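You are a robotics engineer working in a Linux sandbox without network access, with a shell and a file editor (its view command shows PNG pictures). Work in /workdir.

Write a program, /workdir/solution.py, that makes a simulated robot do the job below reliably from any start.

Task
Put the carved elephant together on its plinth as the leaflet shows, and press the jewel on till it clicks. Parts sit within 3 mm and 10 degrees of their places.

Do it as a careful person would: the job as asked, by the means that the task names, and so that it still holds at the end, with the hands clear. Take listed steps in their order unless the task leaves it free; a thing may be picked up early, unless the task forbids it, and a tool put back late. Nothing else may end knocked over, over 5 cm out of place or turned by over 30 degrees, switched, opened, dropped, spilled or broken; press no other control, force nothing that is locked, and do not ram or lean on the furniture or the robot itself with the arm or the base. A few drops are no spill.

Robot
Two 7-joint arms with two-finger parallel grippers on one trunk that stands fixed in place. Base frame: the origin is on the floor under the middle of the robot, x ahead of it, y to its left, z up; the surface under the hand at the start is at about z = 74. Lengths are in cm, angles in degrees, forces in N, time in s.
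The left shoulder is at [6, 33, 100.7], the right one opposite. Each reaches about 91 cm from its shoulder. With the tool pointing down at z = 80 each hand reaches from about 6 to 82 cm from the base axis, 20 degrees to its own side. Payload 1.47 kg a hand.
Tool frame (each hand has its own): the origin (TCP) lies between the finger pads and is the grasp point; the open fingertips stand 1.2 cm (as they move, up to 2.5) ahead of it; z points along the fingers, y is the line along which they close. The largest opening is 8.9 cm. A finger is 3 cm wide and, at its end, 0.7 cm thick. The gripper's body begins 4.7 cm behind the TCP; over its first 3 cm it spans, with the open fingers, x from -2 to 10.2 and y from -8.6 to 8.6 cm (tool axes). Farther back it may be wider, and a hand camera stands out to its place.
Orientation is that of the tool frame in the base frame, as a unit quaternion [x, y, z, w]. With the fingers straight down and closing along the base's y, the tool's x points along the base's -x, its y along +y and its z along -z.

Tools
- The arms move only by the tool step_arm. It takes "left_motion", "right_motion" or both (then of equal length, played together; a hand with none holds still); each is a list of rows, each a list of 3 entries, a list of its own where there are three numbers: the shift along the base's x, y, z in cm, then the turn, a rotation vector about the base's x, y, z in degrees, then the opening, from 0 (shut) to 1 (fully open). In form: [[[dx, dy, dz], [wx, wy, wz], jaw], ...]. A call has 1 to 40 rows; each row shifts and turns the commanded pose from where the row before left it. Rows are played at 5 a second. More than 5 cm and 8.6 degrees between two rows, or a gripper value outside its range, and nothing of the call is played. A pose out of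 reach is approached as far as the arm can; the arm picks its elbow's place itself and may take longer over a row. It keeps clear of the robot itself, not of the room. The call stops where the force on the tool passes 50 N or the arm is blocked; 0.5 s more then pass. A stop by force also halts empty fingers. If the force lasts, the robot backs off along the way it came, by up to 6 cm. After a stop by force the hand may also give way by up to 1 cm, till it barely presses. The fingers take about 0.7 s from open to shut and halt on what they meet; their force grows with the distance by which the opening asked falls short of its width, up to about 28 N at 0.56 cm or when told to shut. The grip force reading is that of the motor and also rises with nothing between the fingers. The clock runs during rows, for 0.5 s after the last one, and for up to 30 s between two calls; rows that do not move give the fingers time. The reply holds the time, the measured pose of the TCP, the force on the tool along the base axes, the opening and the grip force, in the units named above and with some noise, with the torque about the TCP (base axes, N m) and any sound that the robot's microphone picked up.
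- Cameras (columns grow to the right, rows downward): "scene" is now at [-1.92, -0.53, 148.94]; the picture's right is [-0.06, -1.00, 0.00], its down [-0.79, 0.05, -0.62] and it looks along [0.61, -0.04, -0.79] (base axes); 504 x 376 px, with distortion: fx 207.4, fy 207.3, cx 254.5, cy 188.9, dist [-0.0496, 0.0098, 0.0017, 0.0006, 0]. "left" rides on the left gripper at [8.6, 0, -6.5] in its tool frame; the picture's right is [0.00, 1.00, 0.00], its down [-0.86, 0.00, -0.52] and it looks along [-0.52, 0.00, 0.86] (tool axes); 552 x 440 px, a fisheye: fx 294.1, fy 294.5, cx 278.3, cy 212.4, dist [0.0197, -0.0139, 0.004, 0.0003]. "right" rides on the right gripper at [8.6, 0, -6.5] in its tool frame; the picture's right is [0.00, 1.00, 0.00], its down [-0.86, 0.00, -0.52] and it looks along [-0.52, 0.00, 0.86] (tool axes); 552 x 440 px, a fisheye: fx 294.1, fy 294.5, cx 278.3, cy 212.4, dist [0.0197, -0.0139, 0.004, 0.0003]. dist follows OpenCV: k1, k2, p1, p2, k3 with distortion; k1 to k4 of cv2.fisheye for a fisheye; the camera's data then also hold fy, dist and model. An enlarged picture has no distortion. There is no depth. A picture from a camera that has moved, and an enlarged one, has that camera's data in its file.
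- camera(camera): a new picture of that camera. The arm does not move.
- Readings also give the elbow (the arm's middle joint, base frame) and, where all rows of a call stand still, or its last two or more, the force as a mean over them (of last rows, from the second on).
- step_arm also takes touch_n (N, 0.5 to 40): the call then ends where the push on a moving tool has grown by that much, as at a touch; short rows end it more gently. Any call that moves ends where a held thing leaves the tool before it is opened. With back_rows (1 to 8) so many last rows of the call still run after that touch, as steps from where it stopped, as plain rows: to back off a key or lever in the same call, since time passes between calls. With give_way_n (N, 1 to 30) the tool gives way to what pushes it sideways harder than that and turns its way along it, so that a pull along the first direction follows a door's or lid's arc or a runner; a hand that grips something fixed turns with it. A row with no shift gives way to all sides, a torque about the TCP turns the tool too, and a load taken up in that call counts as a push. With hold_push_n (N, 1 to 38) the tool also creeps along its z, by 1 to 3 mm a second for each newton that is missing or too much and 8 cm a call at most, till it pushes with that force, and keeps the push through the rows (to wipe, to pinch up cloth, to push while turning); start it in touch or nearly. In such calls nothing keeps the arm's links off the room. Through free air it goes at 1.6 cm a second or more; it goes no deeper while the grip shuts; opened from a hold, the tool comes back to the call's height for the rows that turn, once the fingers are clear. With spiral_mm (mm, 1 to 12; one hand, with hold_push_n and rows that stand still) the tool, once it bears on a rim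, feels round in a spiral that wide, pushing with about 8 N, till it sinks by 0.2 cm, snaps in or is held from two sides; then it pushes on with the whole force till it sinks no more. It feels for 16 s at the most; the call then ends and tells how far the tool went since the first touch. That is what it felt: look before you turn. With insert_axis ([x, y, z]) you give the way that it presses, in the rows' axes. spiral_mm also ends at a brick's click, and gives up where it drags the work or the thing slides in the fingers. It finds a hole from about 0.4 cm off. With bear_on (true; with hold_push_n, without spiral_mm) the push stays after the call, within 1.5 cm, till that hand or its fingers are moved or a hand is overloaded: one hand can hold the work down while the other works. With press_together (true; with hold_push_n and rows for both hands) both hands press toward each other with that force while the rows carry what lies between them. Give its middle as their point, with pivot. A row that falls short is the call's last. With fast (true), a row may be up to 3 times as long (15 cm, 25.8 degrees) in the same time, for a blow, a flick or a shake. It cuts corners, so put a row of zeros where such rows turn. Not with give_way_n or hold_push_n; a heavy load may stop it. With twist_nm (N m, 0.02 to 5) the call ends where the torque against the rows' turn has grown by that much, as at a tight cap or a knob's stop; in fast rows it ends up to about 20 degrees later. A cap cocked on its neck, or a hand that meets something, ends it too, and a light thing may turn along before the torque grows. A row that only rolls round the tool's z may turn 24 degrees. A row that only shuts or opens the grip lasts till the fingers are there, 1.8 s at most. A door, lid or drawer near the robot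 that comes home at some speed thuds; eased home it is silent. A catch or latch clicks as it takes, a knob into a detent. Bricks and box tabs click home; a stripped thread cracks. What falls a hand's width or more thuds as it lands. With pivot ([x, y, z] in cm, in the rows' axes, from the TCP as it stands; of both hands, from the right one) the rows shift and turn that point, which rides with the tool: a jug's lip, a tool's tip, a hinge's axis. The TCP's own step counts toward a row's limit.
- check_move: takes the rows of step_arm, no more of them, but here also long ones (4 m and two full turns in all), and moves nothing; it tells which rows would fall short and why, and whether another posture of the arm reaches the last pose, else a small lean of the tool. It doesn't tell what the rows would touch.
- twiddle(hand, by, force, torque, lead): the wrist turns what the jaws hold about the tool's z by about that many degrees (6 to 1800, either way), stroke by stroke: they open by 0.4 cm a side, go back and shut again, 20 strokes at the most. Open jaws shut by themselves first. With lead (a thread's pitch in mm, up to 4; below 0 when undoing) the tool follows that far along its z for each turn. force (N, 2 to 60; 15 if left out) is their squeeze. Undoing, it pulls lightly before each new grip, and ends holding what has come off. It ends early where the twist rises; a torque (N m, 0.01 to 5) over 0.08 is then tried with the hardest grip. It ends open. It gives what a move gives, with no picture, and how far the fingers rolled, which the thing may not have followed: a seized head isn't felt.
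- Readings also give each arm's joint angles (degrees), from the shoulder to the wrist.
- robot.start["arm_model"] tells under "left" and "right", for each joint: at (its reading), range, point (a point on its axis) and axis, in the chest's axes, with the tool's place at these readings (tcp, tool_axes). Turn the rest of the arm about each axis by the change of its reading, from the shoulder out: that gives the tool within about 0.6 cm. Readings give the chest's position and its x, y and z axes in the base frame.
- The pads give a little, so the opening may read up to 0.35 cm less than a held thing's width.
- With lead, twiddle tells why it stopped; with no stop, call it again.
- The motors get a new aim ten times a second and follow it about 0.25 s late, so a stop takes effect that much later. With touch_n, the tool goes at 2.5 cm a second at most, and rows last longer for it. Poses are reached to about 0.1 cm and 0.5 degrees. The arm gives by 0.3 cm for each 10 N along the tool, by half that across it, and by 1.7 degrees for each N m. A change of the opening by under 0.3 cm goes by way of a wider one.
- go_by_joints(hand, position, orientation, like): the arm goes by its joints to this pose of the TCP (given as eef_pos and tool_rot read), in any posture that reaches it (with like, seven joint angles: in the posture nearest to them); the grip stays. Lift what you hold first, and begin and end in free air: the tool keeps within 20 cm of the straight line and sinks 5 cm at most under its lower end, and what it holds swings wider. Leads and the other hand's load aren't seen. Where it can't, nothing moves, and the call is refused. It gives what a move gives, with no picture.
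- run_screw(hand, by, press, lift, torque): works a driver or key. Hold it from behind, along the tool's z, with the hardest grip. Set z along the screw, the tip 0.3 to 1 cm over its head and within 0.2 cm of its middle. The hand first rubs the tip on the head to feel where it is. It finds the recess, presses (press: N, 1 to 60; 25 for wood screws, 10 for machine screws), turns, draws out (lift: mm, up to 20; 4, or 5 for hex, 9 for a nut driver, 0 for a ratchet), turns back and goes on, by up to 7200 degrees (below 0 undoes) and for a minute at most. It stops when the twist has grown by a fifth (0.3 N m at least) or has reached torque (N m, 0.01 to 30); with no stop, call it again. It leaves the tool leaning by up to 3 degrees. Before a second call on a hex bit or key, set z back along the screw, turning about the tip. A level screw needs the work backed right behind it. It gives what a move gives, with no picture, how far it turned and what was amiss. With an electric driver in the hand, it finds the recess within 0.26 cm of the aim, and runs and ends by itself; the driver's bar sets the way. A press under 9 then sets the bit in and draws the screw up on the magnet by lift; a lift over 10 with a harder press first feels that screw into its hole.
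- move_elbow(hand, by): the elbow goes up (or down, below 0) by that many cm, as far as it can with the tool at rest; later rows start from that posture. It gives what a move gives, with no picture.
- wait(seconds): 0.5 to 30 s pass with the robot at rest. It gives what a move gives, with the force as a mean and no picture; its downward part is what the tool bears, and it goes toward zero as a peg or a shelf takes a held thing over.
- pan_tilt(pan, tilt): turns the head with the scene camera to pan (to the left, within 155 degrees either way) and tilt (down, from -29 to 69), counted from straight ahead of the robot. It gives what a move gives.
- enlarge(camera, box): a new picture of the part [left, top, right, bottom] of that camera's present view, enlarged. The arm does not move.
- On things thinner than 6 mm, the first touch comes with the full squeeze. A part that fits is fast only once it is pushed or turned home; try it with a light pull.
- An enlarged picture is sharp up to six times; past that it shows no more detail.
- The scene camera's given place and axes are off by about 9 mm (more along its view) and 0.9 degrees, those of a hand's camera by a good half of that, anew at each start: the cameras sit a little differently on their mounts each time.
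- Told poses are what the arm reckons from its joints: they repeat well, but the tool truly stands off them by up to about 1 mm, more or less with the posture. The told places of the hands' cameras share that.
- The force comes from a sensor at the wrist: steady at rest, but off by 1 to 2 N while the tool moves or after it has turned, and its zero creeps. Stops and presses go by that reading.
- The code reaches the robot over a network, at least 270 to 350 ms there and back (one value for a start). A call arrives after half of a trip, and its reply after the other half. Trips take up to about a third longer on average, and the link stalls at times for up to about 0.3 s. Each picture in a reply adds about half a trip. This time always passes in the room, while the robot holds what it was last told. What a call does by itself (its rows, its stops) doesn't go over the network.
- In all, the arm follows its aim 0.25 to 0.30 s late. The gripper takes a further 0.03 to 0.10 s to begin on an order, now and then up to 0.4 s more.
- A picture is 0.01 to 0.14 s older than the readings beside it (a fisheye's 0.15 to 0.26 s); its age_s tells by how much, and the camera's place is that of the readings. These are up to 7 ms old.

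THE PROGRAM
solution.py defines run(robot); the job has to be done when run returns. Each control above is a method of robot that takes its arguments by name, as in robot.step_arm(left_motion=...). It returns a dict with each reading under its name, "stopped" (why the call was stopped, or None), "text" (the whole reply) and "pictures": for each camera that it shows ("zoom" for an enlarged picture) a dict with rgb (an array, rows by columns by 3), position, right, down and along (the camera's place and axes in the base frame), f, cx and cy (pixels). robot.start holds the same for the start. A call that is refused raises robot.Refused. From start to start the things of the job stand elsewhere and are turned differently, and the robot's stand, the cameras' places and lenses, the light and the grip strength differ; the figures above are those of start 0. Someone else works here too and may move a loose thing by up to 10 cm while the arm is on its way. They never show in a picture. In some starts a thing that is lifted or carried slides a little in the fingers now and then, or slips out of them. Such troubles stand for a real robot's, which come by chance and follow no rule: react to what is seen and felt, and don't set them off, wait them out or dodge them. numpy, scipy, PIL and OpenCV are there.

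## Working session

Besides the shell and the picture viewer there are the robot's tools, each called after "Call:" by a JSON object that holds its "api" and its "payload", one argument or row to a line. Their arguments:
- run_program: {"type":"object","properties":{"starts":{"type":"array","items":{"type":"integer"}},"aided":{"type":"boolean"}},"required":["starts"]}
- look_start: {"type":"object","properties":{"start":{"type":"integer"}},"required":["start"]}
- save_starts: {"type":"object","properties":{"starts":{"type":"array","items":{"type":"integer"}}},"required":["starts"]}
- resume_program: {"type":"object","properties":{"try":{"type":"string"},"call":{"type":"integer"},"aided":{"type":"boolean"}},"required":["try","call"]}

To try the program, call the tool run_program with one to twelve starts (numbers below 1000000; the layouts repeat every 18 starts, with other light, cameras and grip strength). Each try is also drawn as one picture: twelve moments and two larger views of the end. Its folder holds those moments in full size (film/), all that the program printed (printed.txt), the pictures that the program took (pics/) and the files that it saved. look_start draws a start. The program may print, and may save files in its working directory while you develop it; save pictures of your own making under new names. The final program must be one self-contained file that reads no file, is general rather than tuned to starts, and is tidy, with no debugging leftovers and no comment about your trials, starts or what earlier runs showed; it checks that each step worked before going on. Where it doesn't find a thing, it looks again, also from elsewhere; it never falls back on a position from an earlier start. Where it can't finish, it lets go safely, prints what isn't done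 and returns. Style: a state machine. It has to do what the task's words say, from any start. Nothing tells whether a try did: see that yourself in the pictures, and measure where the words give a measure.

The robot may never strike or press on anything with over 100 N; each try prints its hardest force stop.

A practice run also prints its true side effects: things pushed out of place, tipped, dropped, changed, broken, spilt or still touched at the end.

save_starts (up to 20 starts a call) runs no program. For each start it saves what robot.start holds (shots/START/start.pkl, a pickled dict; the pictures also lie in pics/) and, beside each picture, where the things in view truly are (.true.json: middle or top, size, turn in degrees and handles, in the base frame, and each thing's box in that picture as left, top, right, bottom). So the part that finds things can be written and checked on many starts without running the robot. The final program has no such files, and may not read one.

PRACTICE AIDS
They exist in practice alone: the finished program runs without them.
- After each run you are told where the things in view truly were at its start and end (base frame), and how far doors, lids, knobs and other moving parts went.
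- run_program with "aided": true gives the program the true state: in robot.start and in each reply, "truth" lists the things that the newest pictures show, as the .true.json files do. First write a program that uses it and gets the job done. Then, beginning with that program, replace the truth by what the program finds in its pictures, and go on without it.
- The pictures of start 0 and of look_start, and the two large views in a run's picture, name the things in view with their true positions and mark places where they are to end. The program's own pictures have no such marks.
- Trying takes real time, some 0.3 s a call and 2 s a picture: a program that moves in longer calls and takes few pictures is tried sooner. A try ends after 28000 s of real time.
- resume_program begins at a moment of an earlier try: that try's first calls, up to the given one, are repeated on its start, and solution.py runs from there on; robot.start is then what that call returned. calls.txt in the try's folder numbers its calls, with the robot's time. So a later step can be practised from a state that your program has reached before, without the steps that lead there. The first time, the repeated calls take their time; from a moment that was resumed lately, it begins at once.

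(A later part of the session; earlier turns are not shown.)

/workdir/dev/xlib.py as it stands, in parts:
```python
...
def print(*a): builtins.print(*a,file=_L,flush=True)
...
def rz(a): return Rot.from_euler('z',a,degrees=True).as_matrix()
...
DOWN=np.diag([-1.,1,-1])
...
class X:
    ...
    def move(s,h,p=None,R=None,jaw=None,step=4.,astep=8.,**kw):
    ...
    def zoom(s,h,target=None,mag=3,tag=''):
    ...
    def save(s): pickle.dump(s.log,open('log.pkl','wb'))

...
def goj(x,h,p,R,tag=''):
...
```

View /workdir/v/a.png

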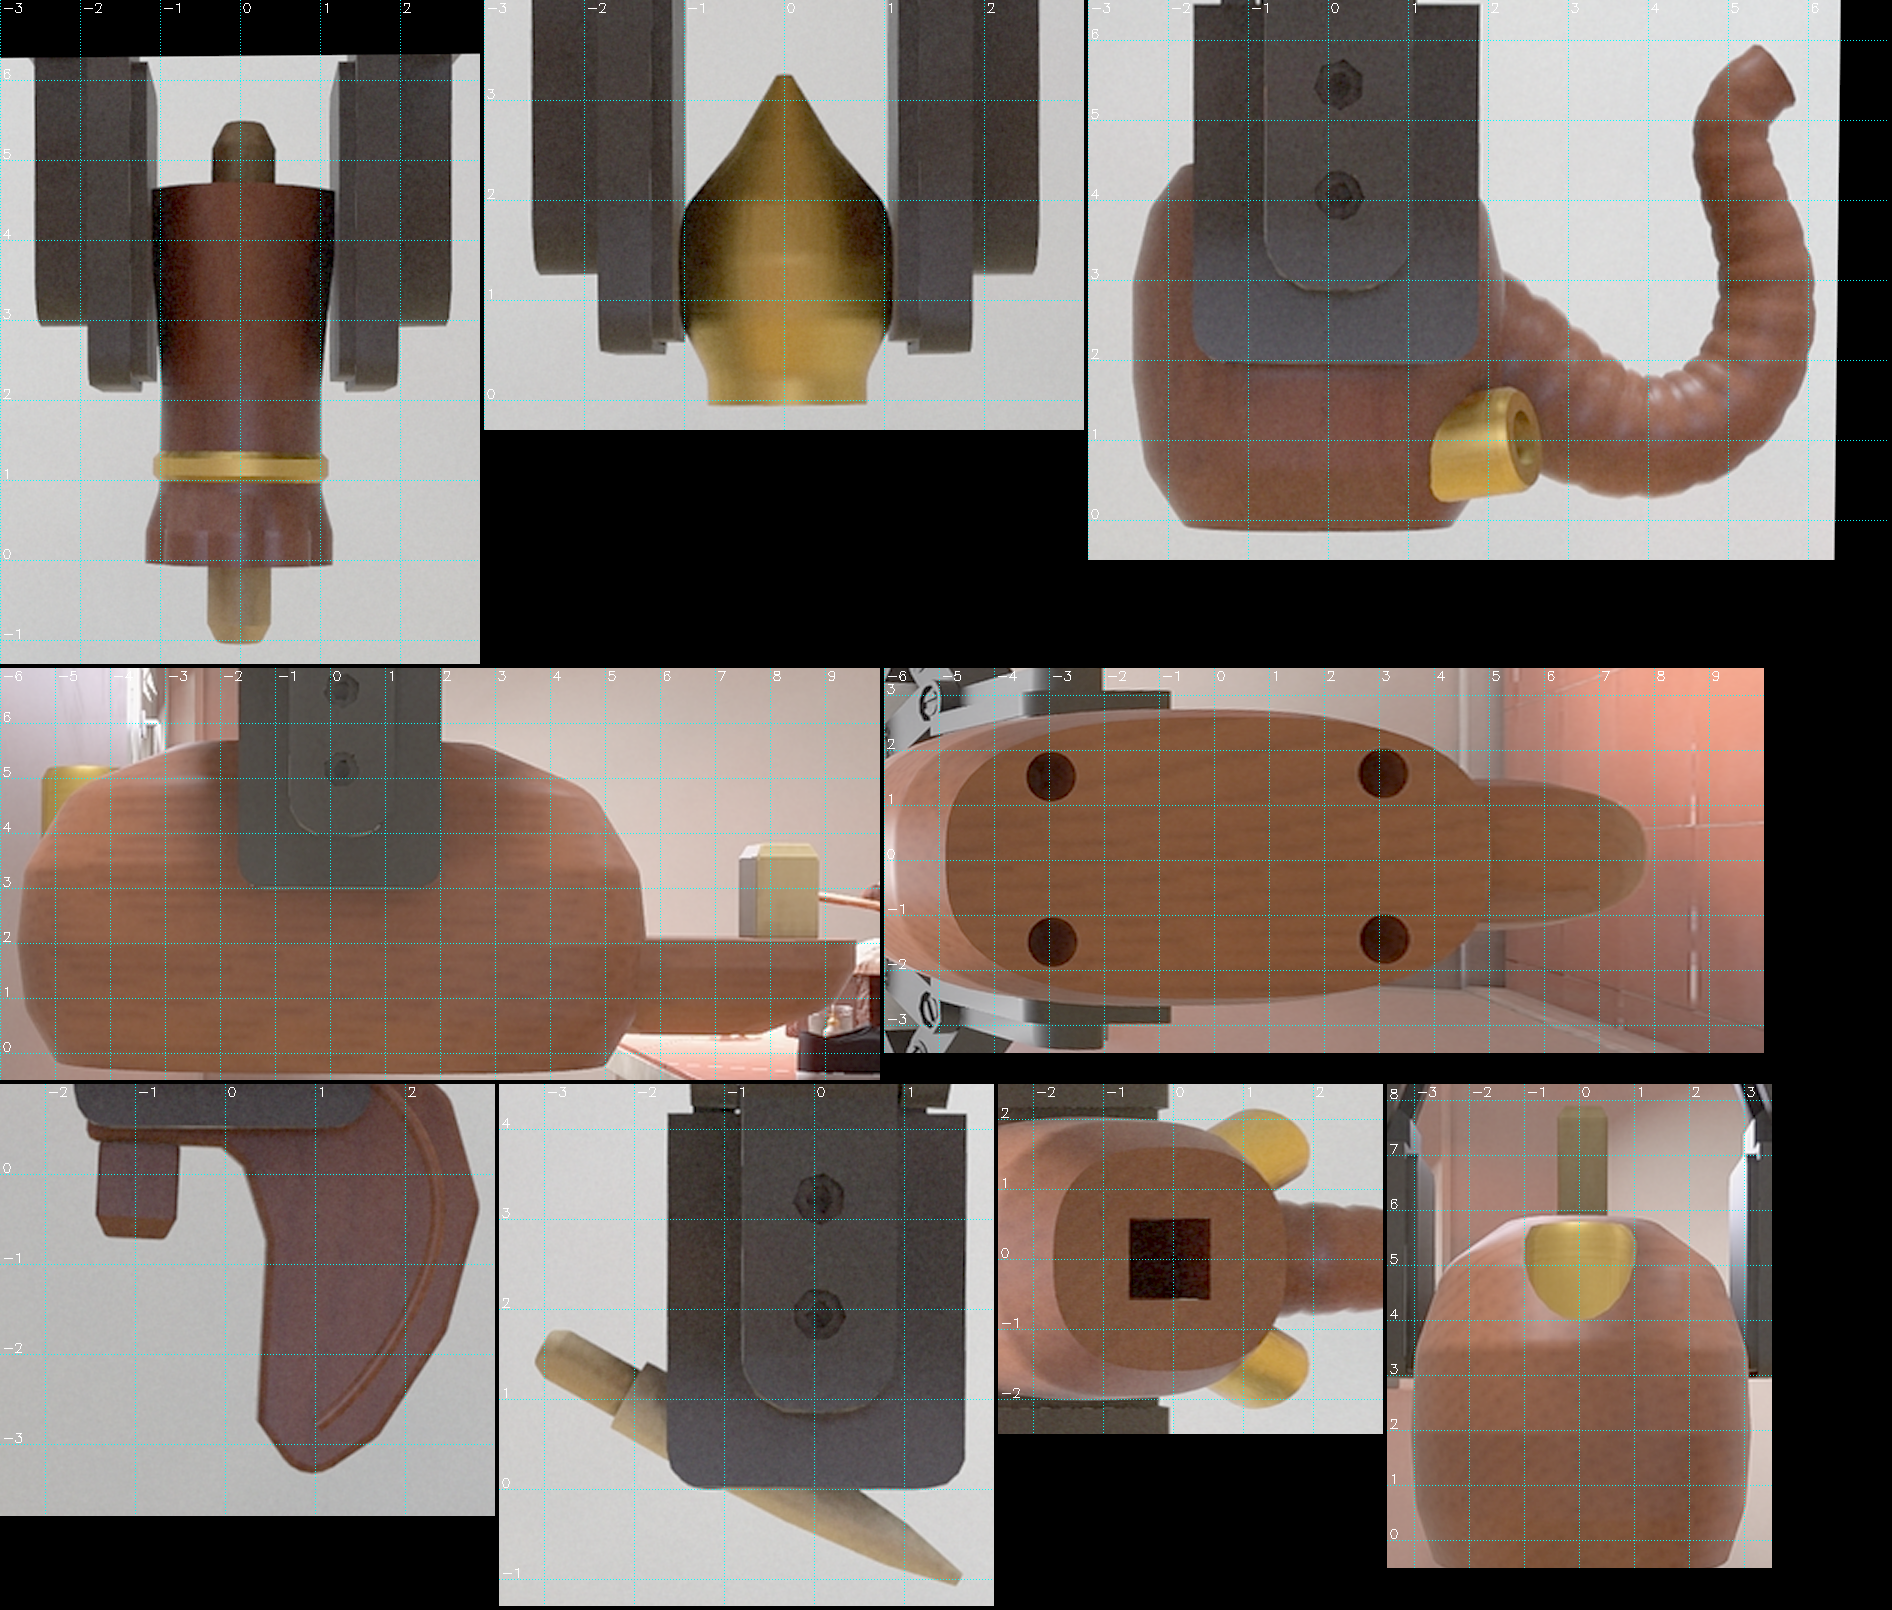

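```bash
cd /workdir; cat > dev/e4.py <<'EOF'
def run(robot):
    x=X(robot); S=[]
    def grab(r,k): S.append(dict(pic=r['pictures'][k],truth=r.get('truth')))
    for h in ('left','right'):
        x.zoom(h,x.pose(h)[0]+x.pose(h)[1]@[0,4.8,-0.5],2.5,'finger'); x.zoom(h,x.pose(h)[0]+x.pose(h)[1]@[0,-4.8,-0.5],2.5,'finger')
        x.move(h,jaw=0.25); x.zoom(h,x.pose(h)[0]+x.pose(h)[1]@[0,0,0.5],2.5,'finger'); x.zoom(h,None,1.5,'wide')
    goj(x,'left',[32,38,120],rz(-15)@DOWN)
    goj(x,'right',[36,-31,120],rz(-15)@DOWN)
    r=robot.pan_tilt(pan=-5,tilt=50); print(r['text']); x.last=r
    r=robot.camera(camera='scene'); grab(r,'scene'); p=r['pictures']['scene']
    for T in ([75,25,74],[75,-7,74],[75,-38,74],[45,25,74],[45,-7,74],[45,-36,74]):
        d=np.array(T)-p['position']; z=d@p['along']; u=p['cx']+p['f']*(d@p['right'])/z; v=p['cy']+p['f']*(d@p['down'])/z; a=p['f']*22/z
        grab(robot.enlarge(camera='scene',box=[int(u-a),int(v-a*.746),int(u+a),int(v+a*.746)]),'zoom')
    pickle.dump((S,robot.start,x.last),open('scene.pkl','wb'))
    x.save()
EOF
cat dev/xlib.py dev/e4.py > solution.py
mkdir -p src; cat > src/10_math.py <<'EOF'
"""Puts the carved elephant together on its plinth.

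Every part has a small solid model.  Models are matched to the edges in the
pictures to tell where a part lies, how it sits in the fingers and whether it
is seated.  The same models give collision-free grasps, views and ways.  One
hand works while the other watches.  The state machine is at the end.

Units: cm, degrees, N.  A pose is a 4 x 4 matrix.
"""
import itertools
from dataclasses import dataclass
from functools import cache, cached_property

import cv2
import numpy as np
from scipy.spatial import ConvexHull
from scipy.spatial.distance import cdist
from scipy.spatial.transform import Rotation

# ---------------------------------------------------------------- geometry

X, Y, Z = np.eye(3)
SIDES = (1, -1)


def length(v):
    return np.linalg.norm(v, axis=-1)


def unit(v):
    v = np.asarray(v, float)
    return v / np.maximum(length(v), 1e-12)[..., None]


def shift(*xyz):
    pose = np.eye(4)
    pose[:3, 3] = xyz
    return pose


def turn(axis, angle=1.0):
    pose = np.eye(4)
    pose[:3, :3] = cv2.Rodrigues(np.radians(angle) * np.asarray(axis, float))[0]
    return pose


def inverse(pose):
    return np.linalg.inv(pose)


def apply(pose, points):
    """Points moved by one pose, or by each of a stack of poses."""
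    moved = np.asarray(points, float) @ np.swapaxes(pose[..., :3, :3], -1, -2)
    return moved + (pose[:3, 3] if pose.ndim == 2 else pose[:, None, :3, 3])


def rotation_vector(pose):
    return Rotation.from_matrix(pose[..., :3, :3]).as_rotvec(degrees=True)


def twist(pose):
    """A pose as six numbers: its shift and its rotation vector."""
    return np.concatenate([pose[:3, 3], rotation_vector(pose)])


def untwist(six):
    return shift(*six[:3]) @ turn(six[3:])


def angle_between(a, b):
    return np.degrees(np.arccos(np.clip(np.sum(unit(a) * unit(b), -1), -1, 1)))


def swing(a, b):
    """The shortest turn that takes direction a to direction b."""
    axis = np.cross(a, b)
    if length(axis) < 1e-6:
        axis = np.cross(a, X if abs(unit(a)[0]) < 0.9 else Y)
    return turn(unit(axis), angle_between(a, b))


def about(point, rotation):
    return shift(*point) @ rotation @ shift(*-np.asarray(point))


def heading(pose):
    return np.degrees(np.arctan2(pose[1, 0], pose[0, 0]))


def grid(*axes):
    return np.array(list(itertools.product(*axes)), float)


class Shape:
    """A union of convex pieces, each given as (material, points)."""

    def __init__(self, *pieces):
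        self.materials = np.array([material for material, _ in pieces])
        self.pieces = [np.asarray(points, float) for _, points in pieces]
        self.points = np.vstack(self.pieces)
        self.lows = np.array([p.min(0) for p in self.pieces])
        self.highs = np.array([p.max(0) for p in self.pieces])
        self.centre = (self.lows.min(0) + self.highs.max(0)) / 2
        self.radius = length(self.points - self.centre).max()

    @cached_property
    def hulls(self):
        return [ConvexHull(p) for p in self.pieces]

    @cached_property
    def planes(self):
        return [np.unique(h.equations.round(5), axis=0).astype(np.float32) for h in self.hulls]

    @cached_property
    def edges(self):
        """For each edge: its end points' numbers, its two faces' planes and its piece."""
        ends, faces, owner, first = [], [], [], 0
        for number, hull in enumerate(self.hulls):
            for corner in range(3):
                other = hull.neighbors[:, corner]
                pair = np.stack([hull.equations, hull.equations[other]], 1)
                keep = (other > np.arange(len(other))) & (length(pair[:, 0] - pair[:, 1]) > 1e-4)
                ends.append(np.delete(hull.simplices, corner, 1)[keep] + first)
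                faces.append(pair[keep])
                owner.append(np.full(keep.sum(), number))
            first += len(hull.points)
        return np.vstack(ends), np.vstack(faces), np.concatenate(owner)

    @cached_property
    def skin(self):
        """Points spread over the surface."""
        weights = np.array([w for w in grid(*[range(7)] * 3) if w.sum() == 6]) / 6
        points = np.vstack([(weights @ h.points[h.simplices]).reshape(-1, 3) for h in self.hulls])
        points = points[np.argsort(-length(points - self.centre))]
        cells = np.round(points / (0.25 + 0.1 * self.radius))
        return points[np.unique(cells, axis=0, return_index=True)[1]]

    def distance(self, points, reach):
        """Signed distance of the points, never too large; infinite beyond their reach."""
        result = np.full(len(points), np.inf)
        for low, high, planes in zip(self.lows, self.highs, self.planes):
            box = length(np.maximum(0, np.maximum(low - points, points - high)))
            near = np.flatnonzero(box < reach)
            if len(near):
                gap = (points[near] @ planes[:, :3].T + planes[:, 3]).max(1)
                gap = np.where(gap > 0, np.maximum(gap, box[near]), gap)
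                result[near] = np.minimum(result[near], gap)
        return result

    def cast(self, eye, rays):
        """How far each ray from the eye goes to each piece; infinite if it misses."""
        depth = np.full((len(rays), len(self.pieces)), np.inf)
        middles = (self.lows + self.highs) / 2 - eye
        near = length(middles) ** 2 - (rays @ middles.T) ** 2 < length(self.highs - self.lows) ** 2 / 4
        for number in np.flatnonzero(near.any(0)):
            planes, rows = self.planes[number], np.flatnonzero(near[:, number])
            slope = rays[rows].astype(np.float32) @ planes[:, :3].T + np.float32(1e-12)
            reach = -(planes[:, :3] @ eye + planes[:, 3]).astype(np.float32) / slope
            enter = np.where(slope < 0, reach, -np.inf).max(1)
            hit = (enter > 0) & (enter < np.where(slope > 0, reach, np.inf).min(1))
            depth[rows[hit], number] = enter[hit]
        return depth


def box(xs, ys, zs):
    return grid(xs, ys, zs)


def post(*levels):
    """Rectangular levels, each (z, half length, half width)."""
    return np.vstack([box((-a, a), (-b, b), [z]) for z, a, b in levels])


def loft(power, *levels, count=48):
    """Superelliptic levels, each (z, half length, half width)."""
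    angle = np.linspace(0, 2 * np.pi, count, endpoint=False)
    ring = np.stack([np.cos(angle), np.sin(angle), 0 * angle], 1)
    ring /= (np.abs(ring) ** power).sum(1, keepdims=True) ** (1 / power)
    return np.vstack([ring * (a, b, 0) + z * Z for z, a, b in levels])


def lathe(*levels, count=24):
    """Round levels, each (z, radius)."""
    return loft(2, *[(z, r, r) for z, r in levels], count=count)


def plate(half, *corners):
    """A polygon of (y, z) corners, drawn out along x."""
    return np.array([(side * half, y, z) for y, z in corners for side in SIDES])


def tube(material, *path):
    """The pieces of a bent rod through the points (x, z, radius)."""
    path = np.array(path, float)
    spine = np.insert(path[:, :2], 1, 0, axis=1)
    rings = [apply(shift(*at) @ turn(Y, np.degrees(np.arctan2(way[0], way[2]))), lathe((0, r), count=16))
             for at, way, r in zip(spine, np.gradient(spine, axis=0), path[:, 2])]
    return [(material, np.vstack(pair)) for pair in zip(rings, rings[1:])]


def round_hole(z, radius):
    return lathe((z - 0.004, radius), (z + 0.004, radius))


def square_hole(z, a, b):
    return post((z - 0.004, a, b), (z + 0.004, a, b))


def mirrored(material, points):
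    return [(material, points * (1, side, 1)) for side in SIDES]


EOF
cat > src/20_models.py <<'EOF'
# ------------------------------------------------------------------ models
# A part's origin is where it bears on its carrier, and it goes on along its -z.

PLINTH_TOP = 1.80
LEG_TOP = 4.70
BACK_TOP = 5.50
NECK_TOP = 2.10
HEAD_TOP = 4.50
SADDLE_TOP = 1.20
CUP_TOP = 2.10
LEG_HOLES = grid(SIDES, SIDES, [0]) * (3.00, 1.50, 0)
NECK = np.array([8.10, 0, NECK_TOP])
RUMP = np.array([-4.30, 0, 5.15])
EAR_SLOT = np.array([-0.40, 0.90, HEAD_TOP])
TUSK_SOCKET = shift(2.35, 1.55, 1.10) @ turn(Z, 30.0) @ turn(Y, 78.0)
FINGER_LENGTH = 4.10
HOLDER_TOP = 5.20


def plinth_shape():
    return Shape(
        ("dark", loft(2.80, (0, 9.00, 5.00), (0.70, 9.00, 5.00), (0.90, 8.80, 4.80), count=72)),
        ("dark", loft(2.80, (1, 8.30, 4.30), (1.50, 8.60, 4.60), (PLINTH_TOP, 8.50, 4.50), count=72)),
        *[("hole", round_hole(PLINTH_TOP, 0.44) + at) for at in LEG_HOLES])


def leg_shape():
    return Shape(
        ("pale", lathe((-1, 0.26), (-0.78, 0.40), (0, 0.40))),
        ("red", lathe((0, 1.15), (0.40, 1.15), (1, 0.98))),
        ("gold", lathe((1, 1.08), (1.30, 1.08))),
        ("red", lathe((1.30, 1.00), (2.50, 1.02), count=32)),
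        ("red", lathe((2.50, 1.02), (LEG_TOP, 1.25), count=32)),
        ("pale", lathe((LEG_TOP, 0.40), (5.20, 0.40), (5.50, 0.22))))


def body_shape():
    return Shape(
        ("red", loft(2.80, (0, 4.90, 2.50), (0.80, 5.35, 2.78), (2.00, 5.60, 2.90), (3.30, 5.45, 2.80),
                     (4.50, 4.60, 2.35), (BACK_TOP, 2.50, 1.40))),
        ("red", loft(2.80, (0.40, 2.60, 1.25), (1.50, 3.40, 1.55), (NECK_TOP, 3.40, 1.55)) + 6.00 * X),
        ("pale", post((BACK_TOP, 0.45, 0.45), (7.70, 0.45, 0.45), (7.90, 0.32, 0.32))),
        ("pale", post((0, 0.60, 0.60), (1.40, 0.60, 0.60), (1.60, 0.45, 0.45)) + NECK),
        ("gold", lathe((-2, 0.80), (-0.05, 0.80), (0, 0.76)) + RUMP),
        ("hole", square_hole(0, 0.33, 0.33) + RUMP),
        *[("hole", round_hole(0, 0.45) + at) for at in LEG_HOLES])


def saddle_shape():
    half, top = 2.30, 0.35
    ridge, knee, hem = [(1.45, 0), (1.56, top)], [(2.60, -0.78), (2.92, -0.55)], [(2.98, -2.15), (3.33, -2.10)]
    return Shape(
        ("cloth", plate(half, *ridge, *[(-y, z) for y, z in ridge])),
        *mirrored("cloth", plate(half, *ridge, *knee)),
        *mirrored("cloth", plate(half, *knee, *hem)),
        *mirrored("gold", plate(half, *hem, (3.03, -3.05), (3.40, -3.03))),
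        ("gold", lathe((top, 1.40), (1.10, 1.40), (SADDLE_TOP, 1.30), count=32)),
        ("hole", square_hole(SADDLE_TOP, 0.49, 0.49)))


def head_shape():
    return Shape(
        ("red", loft(2.80, (0, 1.65, 1.60), (0.70, 2.10, 2.05), (1.80, 2.30, 2.25), (3.00, 2.27, 2.20),
                     (4.00, 2.05, 2.00), (HEAD_TOP, 1.72, 1.66))),
        *tube("red", (1.80, 2.15, 1.10), (2.70, 1.55, 0.95), (3.50, 1.15, 0.82), (4.30, 1.10, 0.73),
              (5.00, 1.50, 0.66), (5.45, 2.30, 0.60), (5.50, 3.20, 0.55), (5.25, 4.10, 0.50),
              (5.10, 4.80, 0.46), (5.25, 5.30, 0.44), (5.60, 5.60, 0.45)),
        *mirrored("gold", apply(TUSK_SOCKET, lathe((-1.30, 0.68), (-0.08, 0.68), (0, 0.60)))),
        *mirrored("hole", apply(TUSK_SOCKET, round_hole(0, 0.35))),
        *mirrored("hole", square_hole(0, 0.28, 0.48) + EAR_SLOT))


def tusk_shape():
    return Shape(
        ("pale", lathe((-1.10, 0.20), (-0.90, 0.32), (0, 0.32))),
        ("ivory", lathe((0, 0.45), (1.20, 0.46), (2.40, 0.40), (3.30, 0.29), (4.20, 0.08))))


def ear_shape():
    half, crown, pit, cheek = 0.25, (1.45, 1.65), (0.95, 0), (1.45, -1.00)
    return Shape(
        ("red", post((0, half, 0.45), (-0.78, half, 0.45), (-1.00, 0.15, 0.34))),
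        ("red", plate(half, (-0.55, 0), (-0.55, 0.70), (0.40, 1.38), crown, pit)),
        ("red", plate(half, pit, crown, (1.22, -0.25))),
        ("red", plate(half, (1.22, -0.25), crown, cheek)),
        ("red", plate(half, crown, (2.50, 1.48), (3.35, 0.75), (3.75, -0.60), (3.40, -1.90), (2.65, -3.15),
                      (2.15, -3.52), (1.80, -3.52), (1.38, -3.00), cheek)))


def tail_shape():
    return Shape(
        ("red", post((0, 0.30, 0.30), (-0.78, 0.30, 0.30), (-1.00, 0.19, 0.19))),
        ("red", post((0, 0.55, 0.55), (0.90, 0.55, 0.55))),
        *tube("red", (-0.30, 0.60, 0.32), (-0.90, 0.55, 0.32), (-1.45, 0.25, 0.31), (-1.80, -0.30, 0.30),
              (-1.95, -1.10, 0.28), (-1.98, -2.00, 0.27), (-2.05, -2.60, 0.38), (-2.10, -3.15, 0.45),
              (-2.15, -3.65, 0.30), (-2.18, -3.95, 0.12)))


def cup_shape():
    petal = np.vstack([lathe((z, r), count=12) + x * X for z, r, x in
                       ((0, 0.35, 0.95), (0.60, 0.48, 1.35), (1.20, 0.55, 1.55), (2.00, 0.55, 1.53),
                        (CUP_TOP, 0.50, 1.50))])
    return Shape(
        ("pale", lathe((0, 1.15), (1.20, 1.85), (CUP_TOP, 1.80))),
        *[("pale", apply(turn(Z, 30 * k), petal)) for k in range(12)],
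        ("pale", lathe((CUP_TOP, 0.30), (2.85, 0.30), (3.00, 0.20))),
        ("hole", square_hole(0, 0.49, 0.49)))


def jewel_shape():
    foot, neck = (0.30, 0.80), (2.55, 0.50)
    return Shape(
        ("gold", lathe((0, 0.80), foot)),
        ("gold", lathe(foot, (0.80, 1.03), (1.40, 1.15), (2.00, 1.00), neck)),
        ("gold", lathe(neck, (3.30, 0.07))),
        ("hole", round_hole(0, 0.32)))


def ear_holder_shape():
    return Shape(
        ("oak", post((0, 9.50, 3.50), (0.80, 9.50, 3.50))),
        ("oak", post((0.80, 9.50, 0.90), (HOLDER_TOP, 9.50, 0.90)) - 1.55 * Y),
        *[("hole", square_hole(HOLDER_TOP, 0.30, half) + (k * 6.60, -1.55, 0))
          for k, half in ((-1, 0.33), (0, 0.48), (1, 0.48))])


def tusk_rest_shape():
    return Shape(
        ("oak", post((0, 2.80, 5.00), (0.60, 2.80, 5.00))),
        *[("oak", post((0.60, 0.30, 5.00), (1.75, 0.30, 5.00)) + x * X) for x in (-2.20, 1.20)])


def leg_holder_shape():
    return Shape(
        ("oak", post((0, 10.0, 2.50), (2, 10.0, 2.50))),
        *[("hole", round_hole(2, 0.44) + k * 2.50 * X) for k in (-3, -1, 1, 3)])


def finger_shape():
    """Its origin is in the plane of the pad, at the tip; y points outward."""

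    def slab(ys, half, tip, corner):
        arc = np.radians(np.linspace(0, 90, 4))
        rim = [(half - corner + corner * np.cos(a), tip - corner + corner * np.sin(a)) for a in arc]
        return np.array([(side * x, y, z) for x, z in rim + [(half, -FINGER_LENGTH)] for side in SIDES for y in ys])

    return Shape(
        ("black", slab((0.00, 0.25), 1.50, -0.10, 0.45)),
        ("black", slab((0.25, 0.72), 1.60, 0.00, 0.50)),
        ("black", slab((0.72, 1.38), 0.85, -0.80, 0.60)))


EOF
```

```text
(no output)
```

Call:
{"api": "run_program", "payload": {
  "starts": [1,3,4,5,7,9,10,14],
  "aided": true
}}

```text
start 1: the program ran to its end; ended at 22 s after 20 calls; force stops 0; side effects: none; picture: runs/008_start1/film.png
truly, at the start (base frame, cm): oval plinth middle [65.5, -5.4, 74.9], turned 179.0 degrees; elephant leg middle [57.3, 17.0, 77.2], turned -148.0 degrees; elephant leg middle [60.5, 11.0, 77.2], turned 15.0 degrees; elephant leg middle [79.2, 27.2, 77.2], turned -46.0 degrees; elephant leg middle [41.8, -8.5, 77.2], turned 78.0 degrees; elephant body middle [51.9, 30.5, 77.9], turned 93.0 degrees; elephant head middle [67.8, -18.0, 77.0], turned -82.0 degrees; elephant ear middle [49.7, -19.6, 78.1], turned 122.0 degrees; elephant ear middle [53.3, -25.2, 78.1], turned 122.0 degrees; elephant tail middle [85.7, -39.0, 74.5], turned 45.0 degrees; wooden tusk middle [65.9, -41.4, 75.7], turned -102.0 degrees; wooden tusk middle [70.8, -42.4, 75.7], turned -102.0 degrees; saddle middle [42.8, -0.5, 76.2], turned -119.0 degrees; lotus cup middle [49.2, 11.4, 75.5], turned 28.0 degrees; flame jewel middle [51.5, -4.1, 75.7], turned -93.0 degrees; ear holder middle [53.2, -25.2, 76.6], turned -58.0 degrees
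truly, at the end (base frame, cm): oval plinth middle [65.5, -5.4, 74.9], turned 179.0 degrees; elephant leg middle [57.3, 17.0, 77.2], turned -148.0 degrees; elephant leg middle [60.5, 11.0, 77.2], turned 15.0 degrees; elephant leg middle [79.2, 27.2, 77.2], turned -46.0 degrees; elephant leg middle [41.8, -8.5, 77.2], turned 78.0 degrees; elephant body middle [51.9, 30.5, 77.9], turned 93.0 degrees; elephant head middle [67.8, -18.0, 77.0], turned -82.0 degrees; elephant ear middle [49.7, -19.6, 78.1], turned 122.0 degrees; elephant ear middle [53.3, -25.2, 78.1], turned 122.0 degrees; elephant tail middle [85.7, -39.0, 74.5], turned 45.0 degrees; wooden tusk middle [65.9, -41.4, 75.7], turned -102.0 degrees; wooden tusk middle [70.8, -42.4, 75.7], turned -102.0 degrees; saddle middle [42.8, -0.5, 76.2], turned -119.0 degrees; lotus cup middle [49.2, 11.4, 75.5], turned 28.0 degrees; flame jewel middle [51.5, -4.1, 75.7], turned -93.0 degrees

start 3: the program ran to its end; ended at 26 s after 20 calls; force stops 0; side effects: none; picture: runs/008_start3/film.png
truly, at the start (base frame, cm): oval plinth middle [66.9, -4.1, 74.9], turned 61.0 degrees; elephant leg middle [82.0, 28.9, 77.2], turned 116.0 degrees; elephant leg middle [52.8, 7.2, 77.2], turned -172.0 degrees; elephant leg middle [84.5, 34.1, 77.2], turned 136.0 degrees; elephant leg middle [42.3, -4.8, 77.2], turned 158.0 degrees; elephant body middle [46.5, 18.9, 77.9], turned -14.0 degrees; elephant head middle [66.4, -26.0, 77.0], turned -129.0 degrees; elephant ear middle [44.8, -23.7, 78.1], turned 112.0 degrees; elephant ear middle [47.2, -29.8, 78.1], turned 112.0 degrees; elephant tail middle [59.7, -46.6, 74.5], turned 69.0 degrees; wooden tusk middle [76.0, -34.9, 75.7], turned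 -105.0 degrees; wooden tusk middle [80.8, -36.2, 75.7], turned -105.0 degrees; saddle middle [60.4, 23.0, 76.2], turned 145.0 degrees; lotus cup middle [61.3, 10.9, 75.5], turned 143.0 degrees; flame jewel middle [50.6, -10.1, 75.7], turned 94.0 degrees; ear holder middle [47.2, -29.8, 76.6], turned -68.0 degrees
truly, at the end (base frame, cm): oval plinth middle [66.9, -4.1, 74.9], turned 61.0 degrees; elephant leg middle [82.0, 28.9, 77.2], turned 116.0 degrees; elephant leg middle [52.8, 7.2, 77.2], turned -172.0 degrees; elephant leg middle [84.5, 34.1, 77.2], turned 136.0 degrees; elephant leg middle [42.3, -4.8, 77.2], turned 158.0 degrees; elephant body middle [46.5, 18.9, 77.9], turned -14.0 degrees; elephant head middle [66.4, -26.0, 77.0], turned -129.0 degrees; elephant ear middle [44.8, -23.7, 78.1], turned 112.0 degrees; elephant ear middle [47.2, -29.8, 78.1], turned 112.0 degrees; elephant tail middle [59.7, -46.6, 74.5], turned 69.0 degrees; wooden tusk middle [76.0, -34.9, 75.7], turned -105.0 degrees; wooden tusk middle [80.8, -36.2, 75.7], turned -105.0 degrees; saddle middle [60.4, 23.0, 76.2], turned 145.0 degrees; lotus cup middle [61.3, 10.9, 75.5], turned 143.0 degrees; flame jewel middle [50.6, -10.1, 75.7], turned 94.0 degrees

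start 4: the program ran to its end; ended at 21 s after 20 calls; force stops 0; side effects: none; picture: runs/008_start4/film.png
truly, at the start (base frame, cm): oval plinth middle [62.8, -5.8, 74.9], turned -81.0 degrees; elephant leg middle [80.4, 36.0, 77.2], turned 68.0 degrees; elephant leg middle [46.9, 18.1, 77.2], turned -100.0 degrees; elephant leg middle [47.4, 23.2, 77.2], turned 44.0 degrees; elephant leg middle [65.9, 10.8, 77.2], turned 100.0 degrees; elephant body middle [62.3, 23.6, 78.0], turned -105.0 degrees; elephant head middle [74.0, -22.5, 77.0], turned -104.0 degrees; elephant ear middle [60.2, -27.6, 78.1], turned 94.0 degrees; elephant ear middle [60.7, -34.1, 78.1], turned 94.0 degrees; elephant tail middle [68.9, -11.0, 75.1], turned 179.0 degrees; wooden tusk middle [83.0, -33.5, 75.7], turned -64.0 degrees; wooden tusk middle [87.5, -31.3, 75.7], turned -64.0 degrees; saddle middle [50.1, -1.9, 76.2], turned 55.0 degrees; lotus cup middle [49.7, -17.5, 75.5], turned -54.0 degrees; flame jewel middle [52.2, -23.7, 75.7], turned 28.0 degrees; ear holder middle [60.7, -34.2, 76.6], turned -86.0 degrees
truly, at the end (base frame, cm): oval plinth middle [62.8, -5.8, 74.9], turned -81.0 degrees; elephant leg middle [80.4, 36.0, 77.2], turned 68.0 degrees; elephant leg middle [46.9, 18.1, 77.2], turned -100.0 degrees; elephant leg middle [47.4, 23.2, 77.2], turned 44.0 degrees; elephant leg middle [65.9, 10.8, 77.2], turned 100.0 degrees; elephant body middle [62.3, 23.6, 78.0], turned -105.0 degrees; elephant head middle [74.0, -22.5, 77.0], turned -104.0 degrees; elephant ear middle [60.2, -27.6, 78.1], turned 94.0 degrees; elephant ear middle [60.7, -34.1, 78.1], turned 94.0 degrees; elephant tail middle [68.9, -11.0, 75.1], turned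 179.0 degrees; wooden tusk middle [83.0, -33.5, 75.7], turned -64.0 degrees; wooden tusk middle [87.5, -31.3, 75.7], turned -64.0 degrees; saddle middle [50.1, -1.9, 76.2], turned 55.0 degrees; lotus cup middle [49.7, -17.5, 75.5], turned -54.0 degrees; flame jewel middle [52.2, -23.7, 75.7], turned 28.0 degrees

start 5: the program ran to its end; ended at 17 s after 20 calls; force stops 0; side effects: none; picture: runs/008_start5/film.png
truly, at the start (base frame, cm): oval plinth middle [69.3, -18.6, 74.9], turned 21.0 degrees; elephant leg middle [61.7, -5.5, 77.2], turned -121.0 degrees; elephant leg middle [61.3, 9.1, 77.2], turned -151.0 degrees; elephant leg middle [68.8, -3.7, 77.2], turned 40.0 degrees; elephant leg middle [87.5, 14.7, 77.2], turned 39.0 degrees; elephant body middle [52.3, -3.6, 77.9], turned -85.0 degrees; elephant head middle [74.5, -35.9, 77.0], turned -112.0 degrees; elephant ear middle [61.3, -35.7, 78.1], turned 94.0 degrees; elephant ear middle [61.7, -42.3, 78.1], turned 94.0 degrees; elephant tail middle [62.7, -27.1, 74.5], turned 137.0 degrees; wooden tusk middle [76.2, -47.0, 75.7], turned -99.0 degrees; wooden tusk middle [81.2, -47.7, 75.7], turned -99.0 degrees; saddle middle [61.1, 19.0, 76.2], turned -92.0 degrees; lotus cup middle [47.4, -37.2, 75.5], turned -120.0 degrees; flame jewel middle [69.5, -51.4, 75.7], turned 50.0 degrees; ear holder middle [61.6, -42.3, 76.6], turned -86.0 degrees
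truly, at the end (base frame, cm): oval plinth middle [69.3, -18.6, 74.9], turned 21.0 degrees; elephant leg middle [61.7, -5.5, 77.2], turned -121.0 degrees; elephant leg middle [61.3, 9.1, 77.2], turned -151.0 degrees; elephant leg middle [68.8, -3.7, 77.2], turned 40.0 degrees; elephant leg middle [87.5, 14.7, 77.2], turned 39.0 degrees; elephant body middle [52.3, -3.6, 77.9], turned -85.0 degrees; elephant head middle [74.5, -35.9, 77.0], turned -112.0 degrees; elephant ear middle [61.3, -35.7, 78.1], turned 94.0 degrees; elephant ear middle [61.7, -42.3, 78.1], turned 94.0 degrees; elephant tail middle [62.7, -27.1, 74.5], turned 137.0 degrees; wooden tusk middle [76.2, -47.0, 75.7], turned -99.0 degrees; wooden tusk middle [81.2, -47.7, 75.7], turned -99.0 degrees; saddle middle [61.1, 19.0, 76.2], turned -92.0 degrees; lotus cup middle [47.4, -37.2, 75.5], turned -120.0 degrees; flame jewel middle [69.5, -51.4, 75.7], turned 50.0 degrees

start 7: the program ran to its end; ended at 23 s after 20 calls; force stops 0; side effects: none; picture: runs/008_start7/film.png
truly, at the start (base frame, cm): oval plinth middle [43.5, -11.7, 74.9], turned 101.0 degrees; elephant leg middle [31.2, 7.4, 77.2], turned -26.0 degrees; elephant leg middle [52.4, 19.1, 77.2], turned 149.0 degrees; elephant leg middle [66.7, 23.2, 77.2], turned 165.0 degrees; elephant leg middle [61.2, -22.7, 77.2], turned 160.0 degrees; elephant body middle [44.6, 8.1, 77.9], turned 77.0 degrees; elephant head middle [57.4, -31.9, 77.0], turned -101.0 degrees; elephant ear middle [46.7, -31.5, 78.1], turned 83.0 degrees; elephant ear middle [45.9, -38.0, 78.1], turned 83.0 degrees; elephant tail middle [72.3, -37.4, 74.5], turned 49.0 degrees; wooden tusk middle [58.2, -48.0, 75.7], turned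 -60.0 degrees; wooden tusk middle [62.6, -45.5, 75.7], turned -61.0 degrees; saddle middle [31.4, 0.5, 76.2], turned 74.0 degrees; lotus cup middle [57.5, -2.5, 75.5], turned 71.0 degrees; flame jewel middle [31.2, -17.3, 75.7], turned 112.0 degrees; ear holder middle [45.8, -38.0, 76.6], turned -97.0 degrees
truly, at the end (base frame, cm): oval plinth middle [43.5, -11.7, 74.9], turned 101.0 degrees; elephant leg middle [31.2, 7.4, 77.2], turned -26.0 degrees; elephant leg middle [52.4, 19.1, 77.2], turned 149.0 degrees; elephant leg middle [66.7, 23.2, 77.2], turned 165.0 degrees; elephant leg middle [61.2, -22.7, 77.2], turned 160.0 degrees; elephant body middle [44.6, 8.1, 77.9], turned 77.0 degrees; elephant head middle [57.4, -31.9, 77.0], turned -101.0 degrees; elephant ear middle [46.7, -31.5, 78.1], turned 83.0 degrees; elephant ear middle [45.9, -38.0, 78.1], turned 83.0 degrees; elephant tail middle [72.3, -37.4, 74.5], turned 49.0 degrees; wooden tusk middle [58.2, -48.0, 75.7], turned -60.0 degrees; wooden tusk middle [62.6, -45.5, 75.7], turned -61.0 degrees; saddle middle [31.4, 0.5, 76.2], turned 74.0 degrees; lotus cup middle [57.5, -2.5, 75.5], turned 71.0 degrees; flame jewel middle [31.2, -17.3, 75.7], turned 112.0 degrees

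start 9: the program ran to its end; ended at 26 s after 20 calls; force stops 0; side effects: none; picture: runs/008_start9/film.png
truly, at the start (base frame, cm): oval plinth middle [49.9, -8.8, 74.9], turned -99.0 degrees; elephant leg middle [51.3, 12.2, 77.2], turned -169.0 degrees; elephant leg middle [53.7, 26.6, 77.2], turned 14.0 degrees; elephant leg middle [73.2, 11.3, 77.2], turned -171.0 degrees; elephant leg middle [60.5, -9.2, 77.2], turned 107.0 degrees; elephant body middle [35.7, 15.0, 77.9], turned 119.0 degrees; elephant head middle [52.6, -30.1, 77.0], turned -85.0 degrees; elephant ear middle [40.5, -32.0, 78.1], turned 74.0 degrees; elephant ear middle [38.7, -38.3, 78.1], turned 74.0 degrees; elephant tail middle [34.0, -43.9, 75.2], turned -44.0 degrees; wooden tusk middle [54.6, -51.5, 75.7], turned -77.0 degrees; wooden tusk middle [59.5, -50.4, 75.7], turned -77.0 degrees; saddle middle [35.6, -20.8, 76.2], turned 12.0 degrees; lotus cup middle [34.3, -6.5, 75.5], turned 59.0 degrees; flame jewel middle [40.9, -1.1, 75.7], turned -179.0 degrees; ear holder middle [38.7, -38.3, 76.6], turned -106.0 degrees
truly, at the end (base frame, cm): oval plinth middle [49.9, -8.8, 74.9], turned -99.0 degrees; elephant leg middle [51.3, 12.2, 77.2], turned -169.0 degrees; elephant leg middle [53.7, 26.6, 77.2], turned 14.0 degrees; elephant leg middle [73.2, 11.3, 77.2], turned -171.0 degrees; elephant leg middle [60.5, -9.2, 77.2], turned 107.0 degrees; elephant body middle [35.7, 15.0, 77.9], turned 119.0 degrees; elephant head middle [52.6, -30.1, 77.0], turned -85.0 degrees; elephant ear middle [40.5, -32.0, 78.1], turned 74.0 degrees; elephant ear middle [38.7, -38.3, 78.1], turned 74.0 degrees; elephant tail middle [34.0, -43.9, 75.2], turned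 -44.0 degrees; wooden tusk middle [54.6, -51.5, 75.7], turned -77.0 degrees; wooden tusk middle [59.5, -50.4, 75.7], turned -77.0 degrees; saddle middle [35.6, -20.8, 76.2], turned 12.0 degrees; lotus cup middle [34.3, -6.5, 75.5], turned 59.0 degrees; flame jewel middle [40.9, -1.1, 75.7], turned -179.0 degrees; ear holder middle [38.7, -38.3, 76.6], turned -106.0 degrees

start 10: the program ran to its end; ended at 22 s after 20 calls; force stops 0; side effects: none; picture: runs/008_start10/film.png
truly, at the start (base frame, cm): oval plinth middle [68.1, -1.1, 74.9], turned 96.0 degrees; elephant leg middle [83.8, 24.6, 77.2], turned 174.0 degrees; elephant leg middle [43.4, -1.0, 77.2], turned 162.0 degrees; elephant leg middle [72.9, 25.3, 75.2], turned -89.0 degrees; elephant leg middle [72.4, 17.3, 77.2], turned 70.0 degrees; elephant body middle [53.6, 31.4, 77.9], turned 69.0 degrees; elephant head middle [70.0, -18.2, 77.0], turned -64.0 degrees; elephant ear middle [55.6, -18.6, 78.1], turned 104.0 degrees; elephant ear middle [57.1, -25.0, 78.1], turned 104.0 degrees; elephant tail middle [63.9, -32.3, 75.1], turned -12.0 degrees; wooden tusk middle [79.7, -36.8, 75.7], turned -67.0 degrees; wooden tusk middle [84.3, -34.8, 75.7], turned -67.0 degrees; saddle middle [46.4, 13.8, 76.2], turned 68.0 degrees; lotus cup middle [54.5, 4.2, 75.5], turned -125.0 degrees; flame jewel middle [45.1, -29.5, 75.7], turned 133.0 degrees; leg holder middle [64.7, 23.7, 75.0], turned -87.0 degrees
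truly, at the end (base frame, cm): oval plinth middle [68.1, -1.1, 74.9], turned 96.0 degrees; elephant leg middle [83.8, 24.6, 77.2], turned 174.0 degrees; elephant leg middle [43.4, -1.0, 77.2], turned 162.0 degrees; elephant leg middle [72.9, 25.3, 75.2], turned -89.0 degrees; elephant leg middle [72.4, 17.3, 77.2], turned 70.0 degrees; elephant body middle [53.6, 31.4, 77.9], turned 69.0 degrees; elephant head middle [70.0, -18.2, 77.0], turned -64.0 degrees; elephant ear middle [55.6, -18.6, 78.1], turned 104.0 degrees; elephant ear middle [57.1, -25.0, 78.1], turned 104.0 degrees; elephant tail middle [63.9, -32.3, 75.1], turned -12.0 degrees; wooden tusk middle [79.7, -36.8, 75.7], turned -67.0 degrees; wooden tusk middle [84.3, -34.8, 75.7], turned -67.0 degrees; saddle middle [46.4, 13.8, 76.2], turned 68.0 degrees; lotus cup middle [54.5, 4.2, 75.5], turned -125.0 degrees; flame jewel middle [45.1, -29.5, 75.7], turned 133.0 degrees

start 14: the program ran to its end; ended at 22 s after 20 calls; force stops 0; side effects: none; picture: runs/008_start14/film.png
truly, at the start (base frame, cm): oval plinth middle [63.4, -6.6, 74.9], turned -91.0 degrees; elephant leg middle [70.1, 6.3, 77.2], turned 93.0 degrees; elephant leg middle [39.7, 5.9, 77.2], turned -80.0 degrees; elephant leg middle [64.4, 8.1, 77.2], turned -172.0 degrees; elephant leg middle [75.6, 29.5, 77.2], turned 28.0 degrees; elephant body middle [51.2, 32.7, 77.9], turned -153.0 degrees; elephant head middle [66.2, -26.4, 77.0], turned -116.0 degrees; elephant ear middle [51.5, -21.7, 78.1], turned 105.0 degrees; elephant ear middle [53.2, -28.0, 78.1], turned 105.0 degrees; elephant tail middle [66.2, -47.9, 74.5], turned -135.0 degrees; wooden tusk middle [74.3, -38.5, 75.7], turned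 -89.0 degrees; wooden tusk middle [79.2, -38.3, 75.7], turned -89.0 degrees; saddle middle [52.8, 20.6, 76.2], turned -142.0 degrees; lotus cup middle [48.2, 7.1, 75.5], turned 121.0 degrees; flame jewel middle [42.7, -19.1, 75.7], turned -137.0 degrees; ear holder middle [53.2, -28.1, 76.6], turned -75.0 degrees
truly, at the end (base frame, cm): oval plinth middle [63.4, -6.6, 74.9], turned -91.0 degrees; elephant leg middle [70.1, 6.3, 77.2], turned 93.0 degrees; elephant leg middle [39.7, 5.9, 77.2], turned -80.0 degrees; elephant leg middle [64.4, 8.1, 77.2], turned -172.0 degrees; elephant leg middle [75.6, 29.5, 77.2], turned 28.0 degrees; elephant body middle [51.2, 32.7, 77.9], turned -153.0 degrees; elephant head middle [66.2, -26.4, 77.0], turned -116.0 degrees; elephant ear middle [51.5, -21.7, 78.1], turned 105.0 degrees; elephant ear middle [53.2, -28.0, 78.1], turned 105.0 degrees; elephant tail middle [66.2, -47.9, 74.5], turned -135.0 degrees; wooden tusk middle [74.3, -38.5, 75.7], turned -89.0 degrees; wooden tusk middle [79.2, -38.3, 75.7], turned -89.0 degrees; saddle middle [52.8, 20.6, 76.2], turned -142.0 degrees; lotus cup middle [48.2, 7.1, 75.5], turned 121.0 degrees; flame jewel middle [42.7, -19.1, 75.7], turned -137.0 degrees
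```

```bash
cd /workdir; ls -l --time-style=full-iso runs/*/scene.pkl | cut -c40-
```

```text
2-23 03:45:30.117153918 +0000 runs/008_start1/scene.pkl
2-23 03:45:08.845154873 +0000 runs/008_start10/scene.pkl
2-23 03:45:08.009154911 +0000 runs/008_start14/scene.pkl
2-23 03:45:30.417153904 +0000 runs/008_start3/scene.pkl
2-23 03:45:28.781153978 +0000 runs/008_start4/scene.pkl
2-23 03:45:28.985153969 +0000 runs/008_start5/scene.pkl
2-23 03:45:07.533154932 +0000 runs/008_start7/scene.pkl
2-23 03:45:09.577154840 +0000 runs/008_start9/scene.pkl
```

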